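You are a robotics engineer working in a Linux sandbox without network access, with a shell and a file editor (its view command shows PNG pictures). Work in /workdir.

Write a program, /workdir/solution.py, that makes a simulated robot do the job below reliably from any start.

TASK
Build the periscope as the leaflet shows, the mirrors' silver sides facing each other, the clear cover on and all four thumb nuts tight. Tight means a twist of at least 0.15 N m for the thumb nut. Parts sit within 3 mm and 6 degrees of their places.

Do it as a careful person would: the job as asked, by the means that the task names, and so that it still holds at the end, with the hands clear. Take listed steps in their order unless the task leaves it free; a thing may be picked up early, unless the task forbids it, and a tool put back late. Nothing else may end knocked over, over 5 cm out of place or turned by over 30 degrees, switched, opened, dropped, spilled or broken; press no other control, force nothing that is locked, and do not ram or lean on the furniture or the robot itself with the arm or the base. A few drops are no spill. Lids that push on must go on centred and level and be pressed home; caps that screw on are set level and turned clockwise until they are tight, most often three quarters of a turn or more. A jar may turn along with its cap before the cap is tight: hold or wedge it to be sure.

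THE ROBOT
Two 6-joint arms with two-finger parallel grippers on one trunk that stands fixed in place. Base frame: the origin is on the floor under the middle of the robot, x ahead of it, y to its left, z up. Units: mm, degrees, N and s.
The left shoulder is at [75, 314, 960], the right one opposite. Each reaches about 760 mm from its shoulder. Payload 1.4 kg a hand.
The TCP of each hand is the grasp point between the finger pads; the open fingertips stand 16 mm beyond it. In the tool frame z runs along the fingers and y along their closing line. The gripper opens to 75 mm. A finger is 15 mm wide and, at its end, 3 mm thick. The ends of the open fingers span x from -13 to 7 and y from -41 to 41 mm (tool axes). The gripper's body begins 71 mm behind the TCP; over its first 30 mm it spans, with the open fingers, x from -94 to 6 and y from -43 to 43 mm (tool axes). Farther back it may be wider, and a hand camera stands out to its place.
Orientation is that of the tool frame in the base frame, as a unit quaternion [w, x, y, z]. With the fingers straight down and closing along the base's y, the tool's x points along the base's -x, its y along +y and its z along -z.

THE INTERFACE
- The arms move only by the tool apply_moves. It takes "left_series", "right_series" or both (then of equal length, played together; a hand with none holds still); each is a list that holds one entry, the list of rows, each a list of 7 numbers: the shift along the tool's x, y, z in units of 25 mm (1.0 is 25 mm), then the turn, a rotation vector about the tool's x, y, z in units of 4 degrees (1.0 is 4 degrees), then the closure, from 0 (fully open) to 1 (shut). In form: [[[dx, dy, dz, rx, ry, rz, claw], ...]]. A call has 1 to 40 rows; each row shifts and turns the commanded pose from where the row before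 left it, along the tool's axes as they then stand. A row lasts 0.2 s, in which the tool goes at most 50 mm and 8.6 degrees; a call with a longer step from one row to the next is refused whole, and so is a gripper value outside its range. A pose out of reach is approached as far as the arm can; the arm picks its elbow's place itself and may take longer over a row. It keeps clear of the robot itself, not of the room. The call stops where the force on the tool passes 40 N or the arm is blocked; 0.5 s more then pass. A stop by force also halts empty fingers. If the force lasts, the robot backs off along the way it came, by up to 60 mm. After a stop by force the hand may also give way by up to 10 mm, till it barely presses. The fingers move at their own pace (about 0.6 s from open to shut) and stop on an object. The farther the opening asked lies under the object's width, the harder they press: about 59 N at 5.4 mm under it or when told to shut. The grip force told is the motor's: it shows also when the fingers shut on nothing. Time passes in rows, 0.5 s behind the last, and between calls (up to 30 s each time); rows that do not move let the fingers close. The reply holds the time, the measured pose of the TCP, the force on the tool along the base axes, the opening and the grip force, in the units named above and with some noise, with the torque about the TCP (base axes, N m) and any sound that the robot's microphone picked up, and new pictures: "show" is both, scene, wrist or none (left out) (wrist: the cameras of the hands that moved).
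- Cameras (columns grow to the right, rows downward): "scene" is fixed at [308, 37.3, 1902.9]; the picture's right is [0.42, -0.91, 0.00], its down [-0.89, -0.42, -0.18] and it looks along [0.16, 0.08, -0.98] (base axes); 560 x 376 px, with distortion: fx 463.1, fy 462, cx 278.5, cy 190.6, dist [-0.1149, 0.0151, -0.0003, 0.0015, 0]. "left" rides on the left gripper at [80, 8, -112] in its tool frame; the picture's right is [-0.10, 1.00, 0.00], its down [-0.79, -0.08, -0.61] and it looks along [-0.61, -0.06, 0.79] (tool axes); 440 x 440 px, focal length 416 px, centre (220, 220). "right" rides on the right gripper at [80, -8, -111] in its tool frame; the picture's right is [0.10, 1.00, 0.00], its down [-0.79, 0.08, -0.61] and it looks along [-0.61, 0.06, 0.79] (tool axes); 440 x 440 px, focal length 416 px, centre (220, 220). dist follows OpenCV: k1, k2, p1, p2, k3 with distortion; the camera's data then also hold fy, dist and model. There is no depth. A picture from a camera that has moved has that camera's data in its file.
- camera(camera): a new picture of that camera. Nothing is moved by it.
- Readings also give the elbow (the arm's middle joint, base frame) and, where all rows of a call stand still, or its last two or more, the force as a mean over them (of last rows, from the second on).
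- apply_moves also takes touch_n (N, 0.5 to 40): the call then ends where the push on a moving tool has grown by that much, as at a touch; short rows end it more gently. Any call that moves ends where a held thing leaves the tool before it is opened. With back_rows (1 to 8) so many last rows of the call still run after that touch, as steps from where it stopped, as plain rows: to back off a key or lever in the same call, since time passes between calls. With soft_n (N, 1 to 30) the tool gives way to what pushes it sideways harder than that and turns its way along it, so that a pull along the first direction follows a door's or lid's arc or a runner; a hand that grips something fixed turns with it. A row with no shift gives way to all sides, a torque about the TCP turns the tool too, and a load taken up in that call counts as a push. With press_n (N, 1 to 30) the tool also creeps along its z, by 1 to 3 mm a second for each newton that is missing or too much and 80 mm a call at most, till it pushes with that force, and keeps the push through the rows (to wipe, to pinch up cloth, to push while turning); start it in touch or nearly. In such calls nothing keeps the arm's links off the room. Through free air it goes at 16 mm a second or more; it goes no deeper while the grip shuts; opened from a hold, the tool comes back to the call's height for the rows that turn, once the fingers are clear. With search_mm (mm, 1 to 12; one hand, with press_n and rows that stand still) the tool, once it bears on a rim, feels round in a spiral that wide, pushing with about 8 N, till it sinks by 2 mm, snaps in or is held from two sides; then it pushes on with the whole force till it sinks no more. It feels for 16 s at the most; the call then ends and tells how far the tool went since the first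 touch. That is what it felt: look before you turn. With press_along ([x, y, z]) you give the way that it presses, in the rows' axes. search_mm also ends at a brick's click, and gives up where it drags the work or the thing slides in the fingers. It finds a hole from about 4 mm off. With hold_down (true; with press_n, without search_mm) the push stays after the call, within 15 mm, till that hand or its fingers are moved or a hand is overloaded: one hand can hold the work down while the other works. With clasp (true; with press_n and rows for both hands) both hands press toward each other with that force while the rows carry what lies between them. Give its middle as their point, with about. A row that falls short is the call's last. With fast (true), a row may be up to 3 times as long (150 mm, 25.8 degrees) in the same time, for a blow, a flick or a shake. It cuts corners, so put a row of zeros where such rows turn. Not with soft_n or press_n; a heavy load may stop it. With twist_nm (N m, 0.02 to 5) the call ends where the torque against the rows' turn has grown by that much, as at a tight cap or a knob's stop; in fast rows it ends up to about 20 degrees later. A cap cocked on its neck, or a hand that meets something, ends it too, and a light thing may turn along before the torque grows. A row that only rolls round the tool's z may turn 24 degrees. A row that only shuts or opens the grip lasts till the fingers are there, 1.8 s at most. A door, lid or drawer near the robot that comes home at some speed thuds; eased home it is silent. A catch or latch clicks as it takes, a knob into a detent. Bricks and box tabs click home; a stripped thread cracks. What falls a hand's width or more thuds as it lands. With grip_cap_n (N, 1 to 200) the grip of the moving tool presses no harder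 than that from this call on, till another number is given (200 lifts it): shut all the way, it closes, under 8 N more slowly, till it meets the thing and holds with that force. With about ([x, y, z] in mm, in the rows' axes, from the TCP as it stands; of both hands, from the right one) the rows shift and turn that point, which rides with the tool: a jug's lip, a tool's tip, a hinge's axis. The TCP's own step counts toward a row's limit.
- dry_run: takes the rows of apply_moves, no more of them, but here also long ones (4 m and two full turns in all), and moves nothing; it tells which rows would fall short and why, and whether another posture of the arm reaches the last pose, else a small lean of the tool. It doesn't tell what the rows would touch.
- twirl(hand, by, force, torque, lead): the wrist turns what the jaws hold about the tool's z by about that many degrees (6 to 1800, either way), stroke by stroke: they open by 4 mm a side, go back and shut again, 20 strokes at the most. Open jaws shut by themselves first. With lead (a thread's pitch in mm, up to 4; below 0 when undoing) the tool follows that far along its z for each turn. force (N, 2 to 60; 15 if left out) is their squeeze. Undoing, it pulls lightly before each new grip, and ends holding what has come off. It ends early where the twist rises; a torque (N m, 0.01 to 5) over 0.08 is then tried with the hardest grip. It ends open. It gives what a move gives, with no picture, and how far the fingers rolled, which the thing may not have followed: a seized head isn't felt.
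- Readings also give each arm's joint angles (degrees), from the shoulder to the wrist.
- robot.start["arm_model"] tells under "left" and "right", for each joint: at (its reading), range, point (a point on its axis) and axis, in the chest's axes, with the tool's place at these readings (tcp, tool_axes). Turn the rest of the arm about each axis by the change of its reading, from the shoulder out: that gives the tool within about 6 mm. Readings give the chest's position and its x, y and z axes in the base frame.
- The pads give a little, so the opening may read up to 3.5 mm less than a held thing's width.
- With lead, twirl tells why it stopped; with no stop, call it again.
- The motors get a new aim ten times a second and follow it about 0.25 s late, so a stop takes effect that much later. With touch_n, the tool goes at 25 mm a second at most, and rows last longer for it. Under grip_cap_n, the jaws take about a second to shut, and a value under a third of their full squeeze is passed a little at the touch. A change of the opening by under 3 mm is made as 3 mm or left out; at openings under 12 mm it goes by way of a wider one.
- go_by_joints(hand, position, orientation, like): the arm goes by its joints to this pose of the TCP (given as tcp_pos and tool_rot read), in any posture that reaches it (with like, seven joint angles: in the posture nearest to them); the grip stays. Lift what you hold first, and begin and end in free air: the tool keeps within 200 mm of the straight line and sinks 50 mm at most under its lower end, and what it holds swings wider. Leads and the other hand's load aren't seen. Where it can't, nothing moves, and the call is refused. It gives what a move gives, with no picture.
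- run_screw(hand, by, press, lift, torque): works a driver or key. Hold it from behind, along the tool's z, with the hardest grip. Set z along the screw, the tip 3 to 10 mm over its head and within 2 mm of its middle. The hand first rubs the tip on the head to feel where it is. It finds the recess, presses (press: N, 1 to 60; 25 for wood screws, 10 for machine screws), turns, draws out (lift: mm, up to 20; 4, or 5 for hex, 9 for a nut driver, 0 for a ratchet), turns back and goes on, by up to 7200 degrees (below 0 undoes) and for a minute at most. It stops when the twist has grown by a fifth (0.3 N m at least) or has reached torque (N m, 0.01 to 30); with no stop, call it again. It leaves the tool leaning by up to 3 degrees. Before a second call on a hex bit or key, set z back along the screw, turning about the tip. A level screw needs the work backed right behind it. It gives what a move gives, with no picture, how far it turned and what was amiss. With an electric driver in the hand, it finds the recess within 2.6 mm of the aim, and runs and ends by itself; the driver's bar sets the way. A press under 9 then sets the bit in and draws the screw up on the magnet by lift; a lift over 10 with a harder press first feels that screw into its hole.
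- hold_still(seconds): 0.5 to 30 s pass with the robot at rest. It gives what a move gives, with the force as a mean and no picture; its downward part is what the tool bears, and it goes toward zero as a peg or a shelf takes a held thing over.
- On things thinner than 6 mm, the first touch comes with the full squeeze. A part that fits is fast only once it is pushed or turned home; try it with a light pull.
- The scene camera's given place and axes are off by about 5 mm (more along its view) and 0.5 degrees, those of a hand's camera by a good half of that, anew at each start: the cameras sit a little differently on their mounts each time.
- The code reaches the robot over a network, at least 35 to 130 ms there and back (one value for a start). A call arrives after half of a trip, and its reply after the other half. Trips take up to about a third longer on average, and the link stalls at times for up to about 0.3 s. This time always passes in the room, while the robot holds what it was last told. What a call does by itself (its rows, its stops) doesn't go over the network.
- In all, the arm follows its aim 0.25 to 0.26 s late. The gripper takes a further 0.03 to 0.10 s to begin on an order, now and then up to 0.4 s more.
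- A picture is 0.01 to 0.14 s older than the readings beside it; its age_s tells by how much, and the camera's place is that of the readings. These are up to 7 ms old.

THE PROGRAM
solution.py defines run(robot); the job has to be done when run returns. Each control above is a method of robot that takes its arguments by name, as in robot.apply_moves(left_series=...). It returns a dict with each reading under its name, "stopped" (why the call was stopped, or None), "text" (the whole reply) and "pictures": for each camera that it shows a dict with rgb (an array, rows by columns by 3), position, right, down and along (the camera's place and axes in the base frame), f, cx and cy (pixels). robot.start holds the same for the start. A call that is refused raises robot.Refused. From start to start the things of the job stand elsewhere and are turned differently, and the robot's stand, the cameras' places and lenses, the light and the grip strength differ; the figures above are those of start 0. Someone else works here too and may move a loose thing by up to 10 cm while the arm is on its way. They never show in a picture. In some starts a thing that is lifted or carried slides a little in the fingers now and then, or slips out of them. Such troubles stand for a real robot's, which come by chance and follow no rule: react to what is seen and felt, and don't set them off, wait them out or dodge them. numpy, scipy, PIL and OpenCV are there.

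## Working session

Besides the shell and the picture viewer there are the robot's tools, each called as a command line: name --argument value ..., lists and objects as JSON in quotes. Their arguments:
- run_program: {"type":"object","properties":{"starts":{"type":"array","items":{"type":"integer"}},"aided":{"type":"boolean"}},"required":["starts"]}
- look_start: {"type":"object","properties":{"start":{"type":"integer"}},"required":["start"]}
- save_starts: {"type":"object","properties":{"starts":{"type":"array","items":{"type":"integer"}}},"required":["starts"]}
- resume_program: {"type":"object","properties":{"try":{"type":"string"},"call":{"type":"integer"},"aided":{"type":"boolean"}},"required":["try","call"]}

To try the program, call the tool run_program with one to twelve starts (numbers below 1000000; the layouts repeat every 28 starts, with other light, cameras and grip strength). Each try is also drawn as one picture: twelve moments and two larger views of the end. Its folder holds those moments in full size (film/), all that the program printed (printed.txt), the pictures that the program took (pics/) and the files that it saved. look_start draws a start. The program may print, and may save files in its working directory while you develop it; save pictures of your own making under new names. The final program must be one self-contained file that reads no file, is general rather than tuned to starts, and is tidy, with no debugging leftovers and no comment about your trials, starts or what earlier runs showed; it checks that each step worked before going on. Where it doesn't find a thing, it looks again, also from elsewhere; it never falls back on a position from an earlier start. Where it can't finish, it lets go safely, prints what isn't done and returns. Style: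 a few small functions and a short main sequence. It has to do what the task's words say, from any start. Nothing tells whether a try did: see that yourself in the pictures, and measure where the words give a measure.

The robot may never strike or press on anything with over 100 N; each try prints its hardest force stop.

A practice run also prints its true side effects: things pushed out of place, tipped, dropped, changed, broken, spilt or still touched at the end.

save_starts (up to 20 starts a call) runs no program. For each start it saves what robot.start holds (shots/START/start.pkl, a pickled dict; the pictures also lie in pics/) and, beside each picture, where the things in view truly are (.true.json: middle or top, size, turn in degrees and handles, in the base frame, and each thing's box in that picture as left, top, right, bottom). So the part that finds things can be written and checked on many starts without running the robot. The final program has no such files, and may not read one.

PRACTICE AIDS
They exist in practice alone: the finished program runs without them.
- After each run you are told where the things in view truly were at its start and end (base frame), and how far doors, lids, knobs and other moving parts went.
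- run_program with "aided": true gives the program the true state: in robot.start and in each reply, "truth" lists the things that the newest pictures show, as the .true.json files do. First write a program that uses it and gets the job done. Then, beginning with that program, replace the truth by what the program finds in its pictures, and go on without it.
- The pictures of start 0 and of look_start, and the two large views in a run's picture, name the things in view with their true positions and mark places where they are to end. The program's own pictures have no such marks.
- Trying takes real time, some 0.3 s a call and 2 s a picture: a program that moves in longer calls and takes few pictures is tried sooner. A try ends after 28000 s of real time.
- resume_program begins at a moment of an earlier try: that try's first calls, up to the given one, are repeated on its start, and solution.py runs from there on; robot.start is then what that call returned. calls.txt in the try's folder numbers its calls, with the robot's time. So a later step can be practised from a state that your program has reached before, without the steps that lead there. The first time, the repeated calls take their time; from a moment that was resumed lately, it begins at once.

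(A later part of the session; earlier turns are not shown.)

```bash
cd /workdir && ls -la . src dev runs && cat src/a_base.py
```

```text
.:
total 76
drwxr-xr-x  9 agent agent  4096 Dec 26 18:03 .
drwxr-xr-x 22 root  root   4096 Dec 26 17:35 ..
drwxr-xr-x  3 agent agent  4096 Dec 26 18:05 dev
drwxr-xr-x  2 agent agent  4096 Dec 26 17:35 pics
drwxr-xr-x  8 agent agent  4096 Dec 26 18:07 runs
drwxr-xr-x 30 agent agent  4096 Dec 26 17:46 shots
-rw-r--r--  1 agent agent 34810 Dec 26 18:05 solution.py
drwxr-xr-x  2 agent agent  4096 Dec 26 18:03 src
drwxr-xr-x  3 agent agent  4096 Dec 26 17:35 start0
drwxr-xr-x  2 agent agent  4096 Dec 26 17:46 v

dev:
total 159188
drwxr-xr-x 3 agent agent     4096 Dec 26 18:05 .
drwxr-xr-x 9 agent agent     4096 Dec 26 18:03 ..
drwxr-xr-x 2 agent agent     4096 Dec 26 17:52 __pycache__
-rw-r--r-- 1 agent agent      327 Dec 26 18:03 build.py
-rw-r--r-- 1 agent agent     4693 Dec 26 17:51 core.py
-rw-r--r-- 1 agent agent     2839 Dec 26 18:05 e1.py
-rw-r--r-- 1 agent agent 59561110 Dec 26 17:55 fits.pkl
-rw-r--r-- 1 agent agent 56810509 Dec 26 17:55 fits2.pkl
-rw-r--r-- 1 agent agent 46507180 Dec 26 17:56 fsets.pkl
-rw-r--r-- 1 agent agent     2574 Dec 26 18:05 hook.py
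-rw-r--r-- 1 agent agent     1358 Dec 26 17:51 k1.py
-rw-r--r-- 1 agent agent      876 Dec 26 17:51 m1.py
-rw-r--r-- 1 agent agent     1611 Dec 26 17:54 m2.py
-rw-r--r-- 1 agent agent     1074 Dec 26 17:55 m3.py
-rw-r--r-- 1 agent agent     1960 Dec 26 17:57 m4.py
-rw-r--r-- 1 agent agent     1097 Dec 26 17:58 m4b.py
-rw-r--r-- 1 agent agent     1683 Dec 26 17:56 m5.py
-rw-r--r-- 1 agent agent     2866 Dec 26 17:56 m6.py
-rw-r--r-- 1 agent agent     1450 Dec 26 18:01 m7.py
-rw-r--r-- 1 agent agent    29393 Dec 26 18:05 prog.py
-rw-r--r-- 1 agent agent      726 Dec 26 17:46 sheet.py
-rw-r--r-- 1 agent agent     1842 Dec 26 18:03 t1.py
-rw-r--r-- 1 agent agent      980 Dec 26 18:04 t2.py
-rw-r--r-- 1 agent agent     4902 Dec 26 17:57 vis.py

runs:
total 32
drwxr-xr-x 8 agent agent 4096 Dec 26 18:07 .
drwxr-xr-x 9 agent agent 4096 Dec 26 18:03 ..
drwxr-xr-x 3 agent agent 4096 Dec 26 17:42 002_start1
drwxr-xr-x 4 agent agent 4096 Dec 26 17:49 004_start0
drwxr-xr-x 4 agent agent 4096 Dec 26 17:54 005_start12
drwxr-xr-x 4 agent agent 4096 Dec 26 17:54 005_start23
drwxr-xr-x 4 agent agent 4096 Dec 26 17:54 005_start7
drwxr-xr-x 4 agent agent 4096 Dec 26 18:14 006_start12

src:
total 40
drwxr-xr-x 2 agent agent  4096 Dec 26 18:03 .
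drwxr-xr-x 9 agent agent  4096 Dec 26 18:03 ..
-rw-r--r-- 1 agent agent 10185 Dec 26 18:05 a_base.py
-rw-r--r-- 1 agent agent 19208 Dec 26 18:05 b_see.py
"""Builds the periscope: walls, panes, mirrors, cover, thumb nuts.

Lengths are in mm and angles in degrees; poses are 4 x 4 matrices.  The hand cameras do all the
seeing.  Every picture of the board or the rack also refines the arms' joint offsets.
"""
from itertools import product

import cv2
import numpy as np
from numpy.linalg import inv, norm
from scipy.spatial.transform import Rotation

TABLE, TRAY_TOP = 740.0, 757.0
THICK, HEIGHT, SUNK = 8.0, 58.0, 10.0
LENGTH = {"end wall": 63.0, "long wall": 137.0, "pane": 75.0, "mirror": 70.0}
GROOVES = [(kind, s * x, s * y, angle) for kind, x, y, angle in (
    ("end wall", 104, 0, 90), ("long wall", -39.5, 39, 0), ("pane", 70.5, 39, 0),
    ("mirror", 66, 0, 45)) for s in (1, -1)]
SLOTS = [("long wall", 104, 0, 90), ("long wall", 52, 0, 90)] + [
    (kind, x, y, 90) for kind, x in (("end wall", 0), ("pane", -52), ("mirror", -104))
    for y in (52, -52)]
STUDS, STUD_TOP = list(product((119, -119), (49, -49))), 65.5
# Outline of a finger in the tool frame, with y counted from its pad.
FINGER_BACK = np.array([[5.8, 2.8, 14.5], [5.91, 7.48, -12.03], [6.14, 19.45, -41.11]])
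FINGER_PAD = np.array([[4, .15, 15.42], [-5.25, .12, 15.38], [-17.92, .11, 1.12],
                       [-45.13, 1.92, -29.38]])
TIP = 15.5
UP = np.array([0.0, 0.0, 1.0])


class Failed(Exception):
    """A step did not work."""


# ---------------------------------------------------------------- geometry

def pose(position=(0, 0, 0), rotation=np.eye(3)):
    T = np.eye(4)
    T[:3, :3], T[:3, 3] = rotation, position
    return T


def shift(x=0.0, y=0.0, z=0.0):
    return pose((x, y, z))


def turn(x=0.0, y=0.0, z=0.0):
    return pose(rotation=cv2.Rodrigues(np.radians([x, y, z]))[0])


def twist(T):
    return np.r_[T[:3, 3], Rotation.from_matrix(T[:3, :3]).as_rotvec(degrees=True)]


def untwist(v):
    return shift(*v[:3]) @ turn(*v[3:])


def gap(A, B):
    """Shift and turn from pose A to pose B, along the base axes."""
    return np.r_[B[:3, 3] - A[:3, 3], twist(B @ inv(A))[3:]]


def nudged(T, v):
    return pose(T[:3, 3] + v[:3], (turn(*v[3:]) @ T)[:3, :3])


def apply(T, points):
    return np.asarray(points, float) @ T[:3, :3].T + T[:3, 3]


def unit(v):
    return v / (norm(v, axis=-1, keepdims=True) + 1e-12)


def wrap(angle, period=360):
    return (angle + period / 2) % period - period / 2


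def bearing(v):
    return np.degrees(np.arctan2(v[1], v[0]))


def facing(azimuth, lean=0.0):
    """Fingers down, the camera looking toward azimuth; lean swings the fingertips that way."""
    return turn(z=azimuth) @ turn(y=180 - lean)


def raised(T, by):
    return shift(z=by) @ T


def corners(half):
    return np.array(list(product((1, -1), repeat=3))) * half


# ---------------------------------------------------------------- the arms

class Arm:
    """One arm.  Poses are true poses: the readings corrected by the joint offsets."""

    JOINTS = [0, 1, 3, 4, 5, 6]
    SAG = np.array([0, .05, .3, .4, 1, 0])

    def __init__(self, robot, side, errors):
        self.robot, self.side, self.offsets, self.mount_error = robot, side, errors[:6], errors[6:]
        model = robot.start["arm_model"][side]
        chest = np.array(robot.start["chest position"]) * UP
        self.axes = unit(np.array(model["axis"])[self.JOINTS])
        self.points = np.array(model["point"])[self.JOINTS] + chest
        self.zero = np.array(model["at"])[self.JOINTS]
        self.limits = np.array(model["range"])[self.JOINTS]
        self.limits[2, 0] = 17.5
        axes = Rotation.from_matrix(np.transpose(model["tool_axes"])).as_matrix()
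        self.tool = pose(model["tcp"] + chest, axes)
        self.claw = 0.0
        self.take(robot.start)
        self.command = self.reading
        camera = robot.start["pictures"][side]
        axes = Rotation.from_matrix(np.c_[camera["right"], camera["down"], camera["along"]])
        self.given_mount = inv(self.reading) @ pose(camera["position"], axes.as_matrix())

    def chain(self, q):
        """The tool's pose and each joint's axis and place."""
        T, axes, points = np.eye(4), [], []
        for axis, point, angle in zip(self.axes, self.points, q - self.zero):
            axes.append(T[:3, :3] @ axis)
            points.append(apply(T, point))
            step = turn(*(axis * angle))
            step[:3, 3] = point - step[:3, :3] @ point
            T = T @ step
        return T @ self.tool, np.array(axes), np.array(points)

    def solve(self, T, q=None):
        """Joint angles for a pose, and by how much they miss it."""
        if q is None:
            out = bearing(T[:3, 3] - 166 * T[:3, 2] - self.points[0])
            roll = wrap(bearing(np.cross(T[:3, 2], T[:3, 1])) - out)
            q = np.array([out * self.axes[0, 2], 35, 75, 55, 90, roll * self.axes[5, 2]])
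        for _ in range(25):
            now, axes, points = self.chain(q)
            miss = gap(now, T)
            if abs(miss).max() < 0.005:
                break
            J = np.r_[np.radians(np.cross(axes, now[:3, 3] - points)).T, axes.T]
            step = np.linalg.solve(J.T @ J + 1e-3 * np.eye(6), J.T @ miss)
            q = q + step * min(1, 20 / abs(step).max())
        return q, abs(miss).max()

    def sag(self, q):
        T, axes, at = self.chain(q)
        loads = [(apply(T, [-20, 0, -110]), 1), (at[3], .5), ((at[2] + at[3]) / 2, .8),
                 (at[2], .8), ((at[1] + at[2]) / 2, 1)]
        levers = [sum((p - at[j]) * kg for p, kg in loads[:n])
                  for j, n in enumerate((5, 5, 3, 1, 1, 1))]
        return self.SAG * (axes * np.cross(levers, -0.0098 * UP)).sum(1)

    def joints_for(self, T):
        """The joint readings at which the tool truly has pose T, and the miss."""
        q, miss = self.solve(T)
        return q - self.offsets - self.sag(q - self.offsets), miss

    def room(self, *poses):
        """Degrees that the tightest joint has to spare at these poses; below 0 is out of reach."""
        spare = []
        for T in poses:
            q, miss = self.joints_for(T)
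            ends = np.minimum(q - self.limits[:, 0], self.limits[:, 1] - q)
            spare.append(ends.min() if miss < 0.1 else -10 - miss)
        return min(spare)

    @property
    def pose(self):
        return self.chain(self.bent + self.offsets)[0]

    @property
    def mount(self):
        return self.given_mount @ untwist(self.mount_error)

    def take(self, reply):
        """Keeps the readings of a reply."""
        self.reply = reply
        w, x, y, z = reply[self.side + "_tool_rot"]
        self.reading = pose(reply[self.side + "_tcp_pos"],
                            Rotation.from_quat([x, y, z, w]).as_matrix())
        joints = np.array(reply[self.side + "_joint angles"])[self.JOINTS]
        self.q = self.solve(self.reading, joints)[0]
        self.bent = self.q + self.sag(self.q)
        self.opening = reply[self.side + "_opening"]
        self.force = np.array(reply[self.side + "_force"])
        return reply

    def play(self, path, still=0, **options):
        """Commands the tool through a list of poses in the readings' terms."""
        rows, last = [], self.command
        for T in list(path) + [path[-1]] * still:
            rows.append([*map(float, twist(inv(last) @ T) / np.repeat([25, 4], 3)), self.claw])
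            last = T
        for first in range(0, len(rows), 40):
            series = {self.side + "_series": [rows[first:first + 40]]}
            reply = self.take(self.robot.apply_moves(**series, **options))
            self.command = last
            if reply["stopped"] or "out of reach" in reply["text"]:
                self.command = self.reading
                break
        return reply

    def line(self, start, end, step):
        way = gap(start, end)
        count = int(max(norm(way[:3]) / step, norm(way[3:]) / 7)) + 1
        return [nudged(start, way * (k + 1) / count) for k in range(count)]

    def reading_for(self, T):
        return self.chain(self.joints_for(T)[0])[0]

    def move(self, *poses, step=25, **options):
        """Goes along straight lines."""
        path = [self.command]
        for T in poses:
            path += self.line(path[-1], self.reading_for(T), step)
        return self.play(path[1:], **options)

    def travel(self, T, **options):
        """Goes through free air, turning the way that the joints allow."""
        start, end = self.solve(self.command, self.q)[0], self.joints_for(T)[0]
        path = [self.command]
        for share in np.linspace(0, 1, int(abs(end - start).max() / 6) + 2)[1:]:
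            point = self.chain(start + (end - start) * share)[0]
            point[2, 3] = max(point[2, 3], min(self.command[2, 3], T[2, 3]) - 10)
            path += self.line(path[-1], point, 40)
        reply = self.play(path[1:], **options)
        if reply["stopped"]:
            raise Failed(f"the {self.side} arm was stopped on its way")
        slack = gap(self.reading, self.command)
        if norm(slack[:3]) > 6 or norm(slack[3:]) > 2:
            self.command = self.reading
            self.move(T, **options)

    def settle(self, T, within=0.3, tries=7):
        """Works the joints' friction out until the tool stands at T."""
        goal = self.reading_for(T)
        for _ in range(tries):
            miss = gap(self.reading, goal)
            if norm(miss[:2]) < within and abs(miss[2]) < 1 and norm(miss[3:]) < within:
                break
            self.play(self.line(self.command, nudged(self.command, miss * 0.8), 25))

    def grip(self, opening, force=200):
        self.claw = float(np.clip(1 - opening / 75, 0, 1))
        self.play([self.command], still=1, grip_cap_n=force)
        return self.opening

    def aimed(self, target, distance, orientation):
        """The pose from which the camera sees target between the fingertips."""
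        camera = orientation @ self.mount
        sight = unit(apply(orientation, [0, 0, TIP]) - camera[:3, 3])
        return shift(*(target - camera[:3, 3] - sight * distance)) @ orientation

    def look(self):
        self.take(self.robot.hold_still(seconds=0.5))
        return View(self, self.robot.camera(camera=self.side)["pictures"][self.side])
```

```bash
cd /workdir && cat src/b_see.py && cat dev/e1.py dev/hook.py dev/build.py dev/sheet.py
```

```text
# ---------------------------------------------------------------- pictures

def sample(image, pixels):
    """Values of an image at any array of pixel positions; NaN outside it."""
    flat = np.asarray(pixels, np.float32).reshape(-1, 2)
    padded = np.pad(flat, ((0, -len(flat) % 1024 + 1024), (0, 0))).reshape(-1, 1024, 2)
    values = cv2.remap(image, padded, None, cv2.INTER_LINEAR, borderValue=(np.nan,) * 4)
    return values.reshape(-1, *image.shape[2:])[:len(flat)].reshape(
        pixels.shape[:-1] + image.shape[2:])


def traits(rgb):
    """How much each colour looks like each kind of thing; a step of 1 is a clear difference."""
    r, g, b = np.moveaxis(rgb, -1, 0)
    total = r + g + b + 30
    light = np.log(total) / 0.25
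    return np.stack([-light, light, (r - b) / total / 0.05, (r + g - 2 * b) / total / 0.15,
                     (g - r) / total / 0.08, (b - r) / total / 0.05, (r - g) / total / 0.1,
                     (b - r) / total / 0.03], -1)


TRAIT = {name: k for k, name in enumerate(
    ("dark", "light", "wood", "end wall", "long wall", "pane", "mirror", "steel"))}


class View:
    """A hand camera's picture, with the arm's state at that moment."""

    def __init__(self, arm, picture):
        self.arm, self.bent, self.opening = arm, arm.bent, arm.opening
        self.rgb = picture["rgb"].astype(np.float32)
        self.f, self.centre = picture["f"], np.array([picture["cx"], picture["cy"]]) - 0.5
        self.clear = self.rgb.copy()
        self.clear[self.hand_mask()] = np.nan

    @property
    def camera(self):
        return self.arm.chain(self.bent + self.arm.offsets)[0] @ self.arm.mount

    def pixels(self, T, points):
        """Where points lie in the picture, T being their frame as the camera sees it."""
        seen = apply(T, points)
        return seen[..., :2] / np.maximum(seen[..., 2:], 1) * self.f + self.centre

    def ground(self, pixel, z):
        """The point at height z that a pixel shows."""
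        camera = self.camera
        ray = camera[:3, :3] @ np.r_[(pixel - self.centre) / self.f, 1]
        return camera[:3, 3] + ray * (z - camera[2, 3]) / min(ray[2], -0.05)

    def hand_mask(self):
        mask = np.zeros(self.rgb.shape[:2], np.uint8)
        pieces = [corners([50, 90, 6]) + [-40, 0, -64]]
        root = [[6, 32, -71], [6, -1, -71], [-85, -1, -71]]
        for side in (1, -1):
            for points in (np.r_[FINGER_BACK[:2], FINGER_PAD, root[1:]],
                           np.r_[FINGER_BACK[1:], FINGER_PAD[2:], root]):
                pieces.append((points + [0, self.opening / 2, 0]) * [1, side, 1])
        for points in pieces:
            outline = self.pixels(inv(self.arm.mount), points).round().astype(np.int32)
            cv2.fillConvexPoly(mask, cv2.convexHull(outline), 1)
        return cv2.dilate(mask, np.ones((5, 5), np.uint8)) > 0

    def from_above(self, image, z, grid, camera):
        """An image of this view redrawn on a level grid at height z."""
        return np.nan_to_num(sample(image, self.pixels(inv(camera), np.dstack(
            [grid, np.full(grid.shape[:2], z)]))))


class Edges:
    """Points along a model's edges: direction, outward side, the trait inside, and precision."""

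    def __init__(self):
        self.rows = np.zeros((0, 11))

    def add(self, a, b, outward, trait, blur=1.0, spacing=4.0):
        a, b = np.asarray(a, float), np.asarray(b, float)
        length = norm(b - a)
        inset = min(2.0, 0.3 * length) / length
        shares = np.linspace(inset, 1 - inset, max(3, int(length / spacing)))
        rest = np.r_[unit(b - a), outward, TRAIT[trait], blur]
        self.rows = np.r_[self.rows, [np.r_[a + (b - a) * s, rest] for s in shares]]

    def add_box(self, T, half, eye, trait, blur=1.0, rounded=0.0, floor=False, spacing=4.0):
        """The outline of a box as it is seen from eye."""
        eye, core = apply(inv(T), eye), np.array(half) - rounded
        for k, i, j in ((0, 1, 2), (1, 2, 0), (2, 0, 1)):
            for si, sj in product((1, -1), repeat=2):
                middle, along = np.zeros(3), np.eye(3)[k] * core[k]
                middle[i], middle[j] = si * core[i], sj * core[j]
                both_or_none = (si * eye[i] > core[i]) == (sj * eye[j] > core[j])
                if both_or_none or (middle[2] < 0 and not floor):
                    continue
                out = unit(np.cross(along, middle - eye))
                out *= np.sign(out @ middle)
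                a, b = apply(T, middle + out * rounded + [along, -along])
                self.add(a, b, T[:3, :3] @ out, trait, blur, spacing)

    def hide(self, T, half, eye):
        """Drops the points that lie behind a box."""
        eye, points = apply(inv(T), eye), apply(inv(T), self.rows[:, :3])
        ways = points - eye + 1e-9
        ends = np.sort([(-np.array(half) - eye) / ways, (half - eye) / ways], axis=0)
        enter, leave = ends[0].max(1), ends[1].min(1)
        outside = (abs(points) > half).any(1)
        self.rows = self.rows[~((enter < leave) & (enter < 1) & (leave > 0) & outside)]

    def drawn(self, view, T):
        """Pixel positions and outward normals."""
        points, along, outward = self.rows[:, :3], self.rows[:, 3:6], self.rows[:, 6:9]
        at = view.pixels(T, points)
        normal = unit((view.pixels(T, points + along) - at)[:, ::-1] * [-1, 1])
        side = ((view.pixels(T, points + outward) - at) * normal).sum(1, keepdims=True)
        return at, normal * np.where(side < 0, -1, 1)

    def own_trait(self, rgb):
        kinds = self.rows[:, 9].astype(int)
        return traits(rgb)[np.arange(len(kinds)), ..., kinds]

    def contrast(self, image, at, normal):
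        """How well each point parts inside from outside; at may hold many trials per point."""
        step = normal[:, None] * 2.5
        inside, outside = (self.own_trait(sample(image, at + s)) for s in (-step, step))
        return np.nan_to_num(np.clip(inside - outside, -0.5, 1.5))

    def seek(self, image, at, normal, reach):
        """The picture's edge across each point, whether there is one, and whether it is in view."""
        steps = np.arange(-reach - 2, reach + 2.01, 0.5)
        line = at[:, None] + normal[:, None] * steps[:, None]
        beside = normal[:, None, ::-1] * [-1, 1]
        rgb = sum(sample(image, line + beside * k) for k in (-1, 0, 1)) / 3
        trait = self.own_trait(rgb)
        fall = np.nan_to_num(trait[:, :-8] - trait[:, 8:])
        slope = np.nan_to_num(norm(rgb[:, 2:] - rgb[:, :-2], axis=2))
        before, peak, after = slope[:, 2:-4], slope[:, 3:-3], slope[:, 4:-2]
        merit = np.sqrt(peak) * np.clip(fall, 0, 2) * (peak >= before) * (peak >= after)
        best = np.arange(len(at)), (merit * np.exp(-0.5 * (steps[4:-4] / reach) ** 2)).argmax(1)
        a, b, c = before[best], peak[best], after[best]
        offset = steps[4:-4][best[1]] + 0.25 * (a - c) / np.minimum(a - 2 * b + c, -1e-6)
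        in_view = ~np.isnan(trait[:, len(steps) // 2 + np.array([-4, 4])]).any(1)
        return at + normal * offset[:, None], (fall[best] > 0.6) & (merit[best] > 0), in_view


def fit(view, edges, frame, mean, spread, reaches, start=None, image=None):
    """Moves the parameters of frame(v) until the edges lie on the picture's.

    Returns them, their covariance, and how many points agree out of how many in view."""
    image = view.clear if image is None else image
    v, prior = np.array(mean if start is None else start, float), inv(spread)
    if not len(edges.rows):
        return v, spread, 0, 0
    points, blur = edges.rows[:, :3], edges.rows[:, 10]
    for reach in reaches:
        at, normal = edges.drawn(view, frame(v))
        found, good, in_view = edges.seek(image, at, normal, reach)

        def misses(v):
            return ((view.pixels(frame(v), points) - found) * normal).sum(1) * good

        J = np.array([misses(v + d) - misses(v) for d in np.eye(len(v)) * 0.01]).T * 100
        miss = misses(v)
        for _ in range(4):
            weight = good / (1 + (miss / (reach / 3)) ** 2) ** 2 / (0.8 * blur) ** 2
            information = J.T @ (J * weight[:, None]) + prior
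            step = -np.linalg.solve(information, J.T @ (weight * miss) + prior @ (v - mean))
            v, miss = v + step, miss + J @ step
    return v, inv(information), int((good & in_view & (abs(miss) < 1.3)).sum()), int(in_view.sum())


# ---------------------------------------------------------------- the board and the rack

def part_half(kind):
    return np.array([LENGTH[kind], THICK, HEIGHT]) / 2


class Tray:
    """A slotted plate, the board or the rack.  Its frame lies in the middle of its top."""

    def __init__(self, name, place, size, slots, filled, studs=()):
        self.name, self.place, self.slots, self.studs = name, place, slots, studs
        self.half = np.r_[size, TRAY_TOP - TABLE] / 2
        self.filled = [filled] * len(slots)
        self.seen = None

    @property
    def pose(self):
        return self.posed(self.place)

    @staticmethod
    def posed(place):
        return shift(*place[:2], TRAY_TOP) @ turn(z=place[2])

    def seat(self, k):
        """The pose of the part that stands in slot k, in the tray's frame."""
        _, x, y, angle = self.slots[k]
        return shift(x, y, HEIGHT / 2 - SUNK) @ turn(z=angle)

    def solids(self):
        parts = [(self.seat(k), part_half(slot[0]))
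                 for k, slot in enumerate(self.slots) if self.filled[k]]
        return parts + [(shift(x, y, STUD_TOP / 2), np.array([3, 3, STUD_TOP / 2]))
                        for x, y in self.studs]

    def edges(self, eye):
        edges = Edges()
        for k, (kind, x, y, angle) in enumerate(self.slots):
            if self.filled[k]:
                half = part_half(kind) - UP * SUNK / 2
                edges.add_box(raised(self.seat(k), SUNK / 2), half, eye, kind, 2.0, rounded=1.0)
            else:
                rim = shift(x, y) @ turn(z=angle)
                for a, b, out in rectangle(rim, LENGTH[kind] / 2 + 0.6, THICK / 2 + 0.5):
                    edges.add(a, b, out, "dark")
        for a, b, out in rectangle(np.eye(4), *self.half[:2]):
            edges.add(a, b, out, "light" if (eye - a) @ out > 0 else "wood", 2.0, spacing=6)
        for x, y in self.studs:
            foot = np.array([x, y, 0.0])
            across = unit(np.cross(foot - eye, UP))
            for out in (across, -across):
                edges.add(foot + out * 3 + UP * 6, foot + out * 3 + UP * 62, out, "steel")
        for T, half in self.solids():
            edges.hide(T, half + 1.0, eye)
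        return edges

    def layers(self):
        """For a search from above: (trait, height, points that should show it)."""
        layers = {}
        for k, (kind, x, y, angle) in enumerate(self.slots):
            line = np.outer(np.arange(3 - LENGTH[kind] / 2, LENGTH[kind] / 2, 4), [1, 0, 0])
            keys = [(kind, 44), (kind, 30)] if self.filled[k] else [("dark", 0)]
            for key in keys:
                layers.setdefault(key, []).extend(apply(self.seat(k), line)[:, :2])
        return [(trait, TRAY_TOP + z, np.array(points)) for (trait, z), points in layers.items()]


def rectangle(T, half_x, half_y):
    """The four sides of a rectangle: both ends and the outward direction."""
    ring = apply(T, np.array([[1, 1, 0], [-1, 1, 0], [-1, -1, 0], [1, -1, 0]]) * [half_x, half_y, 0])
    return [(a, b, unit(np.cross(b - a, T[:3, 2]))) for a, b in zip(ring, np.roll(ring, -1, 0))]


def likeness(view, trait):
    """An image that is near 1 where the picture shows a kind of thing and 0 elsewhere."""
    values = traits(cv2.GaussianBlur(view.rgb, (0, 0), 0.8))
    if trait == "dark":
        around = traits(cv2.morphologyEx(view.rgb, cv2.MORPH_CLOSE, np.ones((23, 23), np.uint8)))
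        image = (np.clip((values - around)[..., TRAIT["dark"]] / 2, 0, 1)
                 * np.clip(around[..., TRAIT["wood"]] - 1, 0, 1))
    elif trait == "pane":
        image = np.zeros(values.shape[:2], np.float32)
    else:
        least = {"end wall": 3.2, "long wall": 0.6, "mirror": 1.7}[trait]
        image = np.clip((values[..., TRAIT[trait]] - least) * 2, 0, 1)
        if trait != "mirror":
            image *= values[..., TRAIT["mirror"]] < 1.4
    return np.where(np.isnan(view.clear[..., 0]), 0, image).astype(np.float32)


def search(view, layers, tips=(0,), cell=4.0):
    """The likeliest places (x, y, yaw) of a pattern in a view, each with the camera's tip."""
    camera = view.camera
    middle = view.ground(view.centre, TRAY_TOP)[:2]
    grid = np.dstack(np.meshgrid(*[np.arange(-80, 81) * cell] * 2)) + middle
    images = {trait: likeness(view, trait) for trait in {layer[0] for layer in layers}}
    found = []
    for tip in tips:
        plans = [cv2.GaussianBlur(view.from_above(images[trait], z, grid, camera @ turn(x=tip)),
                                  (0, 0), 1.0) for trait, z, _ in layers]
        for yaw in range(-180, 180, 4):
            score = 0
            for plan, (_, _, points) in zip(plans, layers):
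                kernel = np.zeros((81, 81), np.float32)
                cells = (points @ turn(z=yaw)[:2, :2].T / cell).round().astype(int) + 40
                np.add.at(kernel, (cells[:, 1], cells[:, 0]), 1)
                score = score + cv2.filter2D(plan, -1, kernel, borderType=cv2.BORDER_CONSTANT)
            best = np.unravel_index(score.argmax(), score.shape)
            found.append((score[best], np.r_[grid[best], yaw], tip))
    return [(place, tip) for _, place, tip in sorted(found, key=lambda f: -f[0])]


class Bench:
    """Both arms' errors and the places of the board and the rack, estimated together."""

    def __init__(self, robot):
        self.robot, self.state = robot, np.zeros(30)
        arm_spread = [1.2, 2, 2, 3.5, 2, 2.5, 2.5, 2.5, 2.5, 0.2, 0.2, 0.2]
        self.spread = np.diag(np.r_[arm_spread * 2, [100, 100, 50] * 2] ** 2)
        self.left = Arm(robot, "left", self.state[:12])
        self.right = Arm(robot, "right", self.state[12:24])
        self.board = Tray("board", self.state[24:27], (262, 120), GROOVES, False, STUDS)
        self.rack = Tray("rack", self.state[27:], (260, 210), SLOTS, True)
        self.span = {self.left: np.arange(12), self.right: np.arange(12, 24),
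                     self.board: np.arange(24, 27), self.rack: np.arange(27, 30)}

    def loosen(self, tray, by):
        """Allows for the tray having moved by about so many mm."""
        span = self.span[tray]
        self.spread[span, span] += np.square([by, by, by / 2])

    def absorb(self, span, values, spread):
        """Takes over a new estimate of a part of the state."""
        before = self.spread[np.ix_(span, span)]
        gain = self.spread[:, span] @ inv(before)
        self.state += gain @ (values - self.state[span])
        self.spread += gain @ (spread - before) @ gain.T

    def find_mount(self, view):
        """Measures where the camera sits on the hand, from the outline of the open fingers."""
        arm, edges = view.arm, Edges()
        for side, (line, outward) in product((1, -1), ((FINGER_BACK, 1), (FINGER_PAD, -1))):
            line = (line + [0, view.opening / 2, 0]) * [1, side, 1]
            for a, b in zip(line, line[1:]):
                edges.add(a, b, [0, outward * side, 0], "dark", 0.8, spacing=2)
        given, span = inv(arm.given_mount), self.span[arm][6:]
        trials = np.array(list(product(np.arange(-8, 8.1), repeat=3)))
        at = view.pixels(given, edges.rows[:, None, :3] - trials @ given[:3, :3])
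        best = trials[edges.contrast(view.rgb, at, edges.drawn(view, given)[1]).sum(0).argmax()]
        v, spread, agree, seen = fit(
            view, edges, lambda v: inv(arm.given_mount @ untwist(v)), self.state[span],
            self.spread[np.ix_(span, span)], (5, 3, 2), np.r_[best, 0, 0, 0], view.rgb)
        if agree > 0.8 * seen:
            self.absorb(span, v, spread)
        return agree > 0.8 * seen

    def register(self, view, tray, held=None, guess=None):
        """Fits a tray to a view; returns the number of agreeing points and a way to accept it."""
        arm = view.arm
        span = np.r_[self.span[arm], self.span[tray]]
        place, tip = (tray.place.copy(), 0) if guess is None else guess
        mean = np.r_[self.state[span[:12]], place, np.zeros(6)]
        spread = np.diag(np.r_[np.zeros(15), np.repeat([0.8, 0.25], 3) ** 2])
        spread[:15, :15] = self.spread[np.ix_(span, span)]
        if guess is not None:
            spread[12:15, 12:15] += np.diag([100, 100, 50]) ** 2

        def frame(v):
            tool = arm.chain(view.bent + v[:6])[0] @ untwist(v[15:])
            return inv(tool @ arm.given_mount @ untwist(v[6:12])) @ tray.posed(v[12:15])

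        def model(v):
            camera = inv(frame(v))
            edges = tray.edges(camera[:3, 3])
            if held is not None:
                edges.hide(camera @ inv(arm.mount) @ held[0], held[1], camera[:3, 3])
            return edges

        def toward(T, v):
            """The likeliest parameters near v that give the tray pose T in the camera."""
            for _ in range(2):
                back = inv(frame(v))
                J = np.array([twist(back @ frame(v + d)) for d in np.eye(21) * 0.01]).T * 100
                v = v + spread @ J.T @ inv(J @ spread @ J.T + 0.01 * np.eye(6)) @ twist(back @ T)
            return v

        v = toward(turn(x=-tip) @ frame(mean), mean) if tip else mean
        edges = model(v)
        at, normal = edges.drawn(view, frame(v))
        trials = np.array(list(product(np.arange(-18, 18.1, 2), repeat=2)))
        score = edges.contrast(view.clear, at[:, None] + trials, normal).sum(0)
        aside = trials[(score * (1 - norm(trials, axis=1) / 100)).argmax()] / view.f
        v = toward(shift(*aside * frame(v)[2, 3]) @ frame(v), v)
        v = fit(view, edges, frame, mean, spread, (9, 6) if guess is None else (14, 9, 6), v)[0]
        v, after, agree, seen = fit(view, model(v), frame, mean, spread, (4, 3, 2), v)
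        surprise = (v - mean) @ inv(spread) @ (v - mean)

        def accept():
            tray.place[:] = place
            self.spread[np.ix_(span, span)] = spread[:15, :15]
            self.absorb(span, v[:15], after[:15, :15])
            tray.seen = view.camera @ frame(v)

        return agree if agree > max(60, 0.55 * seen) and surprise < 150 else 0, accept

    def measure(self, view, tray, held=None):
        """Finds a tray in a view, first where it was, then anywhere."""
        results = [self.register(view, tray, held)] if tray.seen is not None else []
        if not results or not results[0][0]:
            pitch = self.span[view.arm][1:4]
            unsure = self.spread[np.ix_(pitch, pitch)].sum() > 2
            guesses = search(view, tray.layers(), (-6, -3, 0, 3, 6) if unsure else (0,))
            if tray is self.board and not any(tray.filled):
                guesses = [guess for guess in guesses if -90 <= guess[0][2] < 90]
            results = [self.register(view, tray, held, guess) for guess in guesses[:6]]
        agree, accept = max(results, key=lambda result: result[0])
        if agree:
            accept()
        return agree > 0
def survey(b):
    for arm,views in((b.left,[(300,300,0),(330,130,-20),(330,260,-55),(370,-20,15)]),):
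        ok=False
        for x,y,az in views:
            arm.travel(shift(x,y,990)@facing(az));v=arm.look()
            if not ok: ok=b.find_mount(v);say('mount',ok,_LAST[3:],arm.mount_error)
            for t in(b.board,b.rack): b.measure(v,t)
    say('offsets',b.left.offsets)
def hold(flip,lean,along=0): return turn(z=flip)@shift(along-4,0,HEIGHT/2-20+TIP)@facing(0,lean)
def main(robot):
    b=Bench(robot);L=b.left
    b.right.travel(shift(280,-380,980)@facing(0))
    survey(b)
    for g,(kind,*_) in enumerate(GROOVES):
        opts=[]
        for s,f1,f2,lean in product([s for s in range(8) if b.rack.filled[s] and SLOTS[s][0]==kind],(0,180),(0,180),(0,10,-10,20,-20,30)):
            A=b.rack.pose@b.rack.seat(s)@hold(f1,lean);B=b.board.pose@b.board.seat(g)@hold(f2,lean)
            opts.append((min(L.room(A,B,raised(A,75),raised(B,75)),8)-abs(lean)/10,s,f1,f2,lean))
        sc,s,f1,f2,lean=max(opts);say('==',kind,g,sc,s,f1,f2,lean)
        if sc<0: continue
        L.claw=1-34/75
        L.travel(raised(b.rack.pose@b.rack.seat(s)@hold(f1,lean),85));b.measure(L.look(),b.rack)
        A=b.rack.seen@b.rack.seat(s)@hold(f1,lean)
        L.move(raised(A,10),A,step=15);L.settle(A,.6,3);say('pick err',gap(A,L.pose))
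        H=inv(L.pose)@b.rack.seen@b.rack.seat(s)@turn(z=f1)
        v=twist(inv(inv(hold(0,lean)))@H);H=inv(hold(0,lean))@shift(v[0],0,v[2])@turn(y=v[4])
        L.grip(0);say('grip',L.opening,gap(A,L.pose),v)
        L.move(raised(A,15),raised(A,85),step=15);b.rack.filled[s]=False;b.loosen(b.rack,1)
        held=(H,part_half(kind)+1.5)
        goal=lambda T:T@b.board.seat(g)@turn(z=f2)@inv(H)
        L.travel(raised(goal(b.board.pose),85));L.move(raised(goal(b.board.pose),65))
        b.measure(L.look(),b.board,held)
        G=raised(goal(b.board.seen),14);L.move(G,step=15);n=_N[0];L.settle(G);say('settled',_N[0]-n,twist(inv(G)@L.pose))
        b.measure(L.look(),b.board,held);G=goal(b.board.seen);say('seen err',twist(inv(G)@L.pose))
        n=_N[0];L.settle(raised(G,12));say('settled',_N[0]-n,twist(inv(G)@L.pose))
        down=lambda d,**k:L.play(L.line(L.command,raised(L.command,-d),3),**k)
        down(7);say('down',gap(G,L.pose),L.force)
        if gap(G,L.pose)[2]>8:
            L.play([L.command]*5,press_n=8,search_mm=4,press_along=[float(x) for x in -L.pose[2,:3]]);say('search',gap(G,L.pose),L.force);L.command=L.reading
            down(3)
        else: down(8)
        say('end',gap(G,L.pose),L.force)
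        L.command=L.reading if False else L.command
        L.grip(15);b.board.filled[g]=True;b.loosen(b.board,2)
        L.move(raised(G,40),raised(G,85),step=15);b.measure(L.look(),b.board)
    L.travel(shift(330,130,990)@facing(-20));L.grip(75);L.look()
run=guarded(main)
# ---- development hooks
import pickle as _pk, time as _time, traceback as _tb
np.set_printoptions(precision=2,suppress=True,linewidth=220)
_LOG=[];_OUT=[];_LAST=[];_N=[0]
def say(*a):
    with open('dbg.txt','a') as f: print(f'[{_N[0]}]',*a,file=f)
class _Rob:
    def __init__(s,r): s._r=r;s.start=r.start;s.Refused=r.Refused;_LOG.append(('start',{},r.start))
    def __getattr__(s,n):
        def f(**k):
            r=getattr(s._r,n)(**k);_LOG.append((n,k,r));_N[0]+=1
            ex=[l for l in r['text'].split('\n') if not l.startswith(('left_','right_','time_s','chest','left joints allow','right joints allow','taken'))]
            sd=k.get('hand') or ('left' if 'left_series' in k else 'right' if 'right_series' in k else None)
            o={a:b for a,b in k.items() if 'series' not in a}
            if sd: 
                with open('calls2.txt','a') as g: print(_N[0],r.get('time_s'),n,sd[0],o,r[sd+'_tcp_pos'],'F',r[sd+'_force'],'M',r[sd+'_wrist_torque'],'op',r[sd+'_opening'],r[sd+'_grasp_force'],r['stopped'] or '',ex or '',file=g)
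            if ex or r['stopped']: say('  !',n,o,r['stopped'],ex)
            return r
        return f
def overlay(view,edges,T,txt='',s=1):
    im=np.uint8(np.where(np.isnan(view.clear),view.rgb*.8+[25,0,25],view.rgb))[:,:,::-1]
    im=cv2.resize(im,None,fx=s,fy=s,interpolation=cv2.INTER_CUBIC)
    if edges is not None and len(edges.rows):
        at,n=edges.drawn(view,T);f,g,iv=edges.seek(view.clear,at,n,2)
        for p,q,ok,i in zip(at,f,g,iv):
            if i: cv2.circle(im,tuple(np.round((p+.5)*s-.5).astype(int)),1 if s>1 else 0,(0,255,0) if ok and norm(p-q)<1.3 else (255,0,0),-1)
    im=im[::-1,::-1].copy();cv2.putText(im,txt,(4,16),0,.5,(0,255,255),1);return im
_fit=fit
def fit(view,edges,frame,*a,**k):
    o=_fit(view,edges,frame,*a,**k);_LAST[:]=[view,edges,frame(o[0]),o[2],o[3]];return o
_measure=Bench.measure
def _m(self,view,tray,*a,**k):
    old=tray.place.copy();ok=_measure(self,view,tray,*a,**k)
    say('measure',view.arm.side[0],tray.name,ok,_LAST[3:],tray.place,'d',tray.place-old,'local',gap(tray.pose,tray.seen) if ok else '')
    cv2.imwrite(f'o{_N[0]:04d}_{tray.name}.jpg',overlay(*_LAST[:3],f'{_N[0]} {tray.name} {ok}'));return ok
Bench.measure=_m
def truth(r,name): return [t for t in r.get('truth',[]) if name in t['name']]
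def guarded(main):
    def run(robot):
        try: main(_Rob(robot))
        except Exception:
            say(_tb.format_exc());print(_tb.format_exc()[-700:])
        _pk.dump(_LOG,open('log.pkl','wb'))
    return run
if 'run' in globals(): run=guarded(run)
import sys,glob
src=''.join(open(f).read() for f in sorted(glob.glob('/workdir/src/*.py')))
open('/workdir/dev/prog.py','w').write(src)
if len(sys.argv)>1:
    src+='\n\n'+open('/workdir/dev/hook.py').read()
    for f in sys.argv[1:]:
        if f!='dev': src+='\n\n'+open(f).read()
open('/workdir/solution.py','w').write(src)
import cv2, numpy as np, sys
def sheet(files,out,cols,scale=1.0,crop=None,labels=None):
    ims=[]
    for i,f in enumerate(files):
        im=cv2.imread(f) if isinstance(f,str) else f
        if crop: im=im[crop[1]:crop[3],crop[0]:crop[2]]
        im=cv2.resize(im,None,fx=scale,fy=scale,interpolation=cv2.INTER_CUBIC if scale>1 else cv2.INTER_AREA)
        if labels: cv2.putText(im,str(labels[i]),(4,16),0,0.55,(0,255,255),2)
        ims.append(im)
    h=max(i.shape[0] for i in ims); w=max(i.shape[1] for i in ims)
    rows=(len(ims)+cols-1)//cols
    S=np.zeros((rows*h,cols*w,3),np.uint8)
    for i,im in enumerate(ims):
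        S[i//cols*h:i//cols*h+im.shape[0],i%cols*w:i%cols*w+im.shape[1]]=im
    cv2.imwrite(out,S)
```

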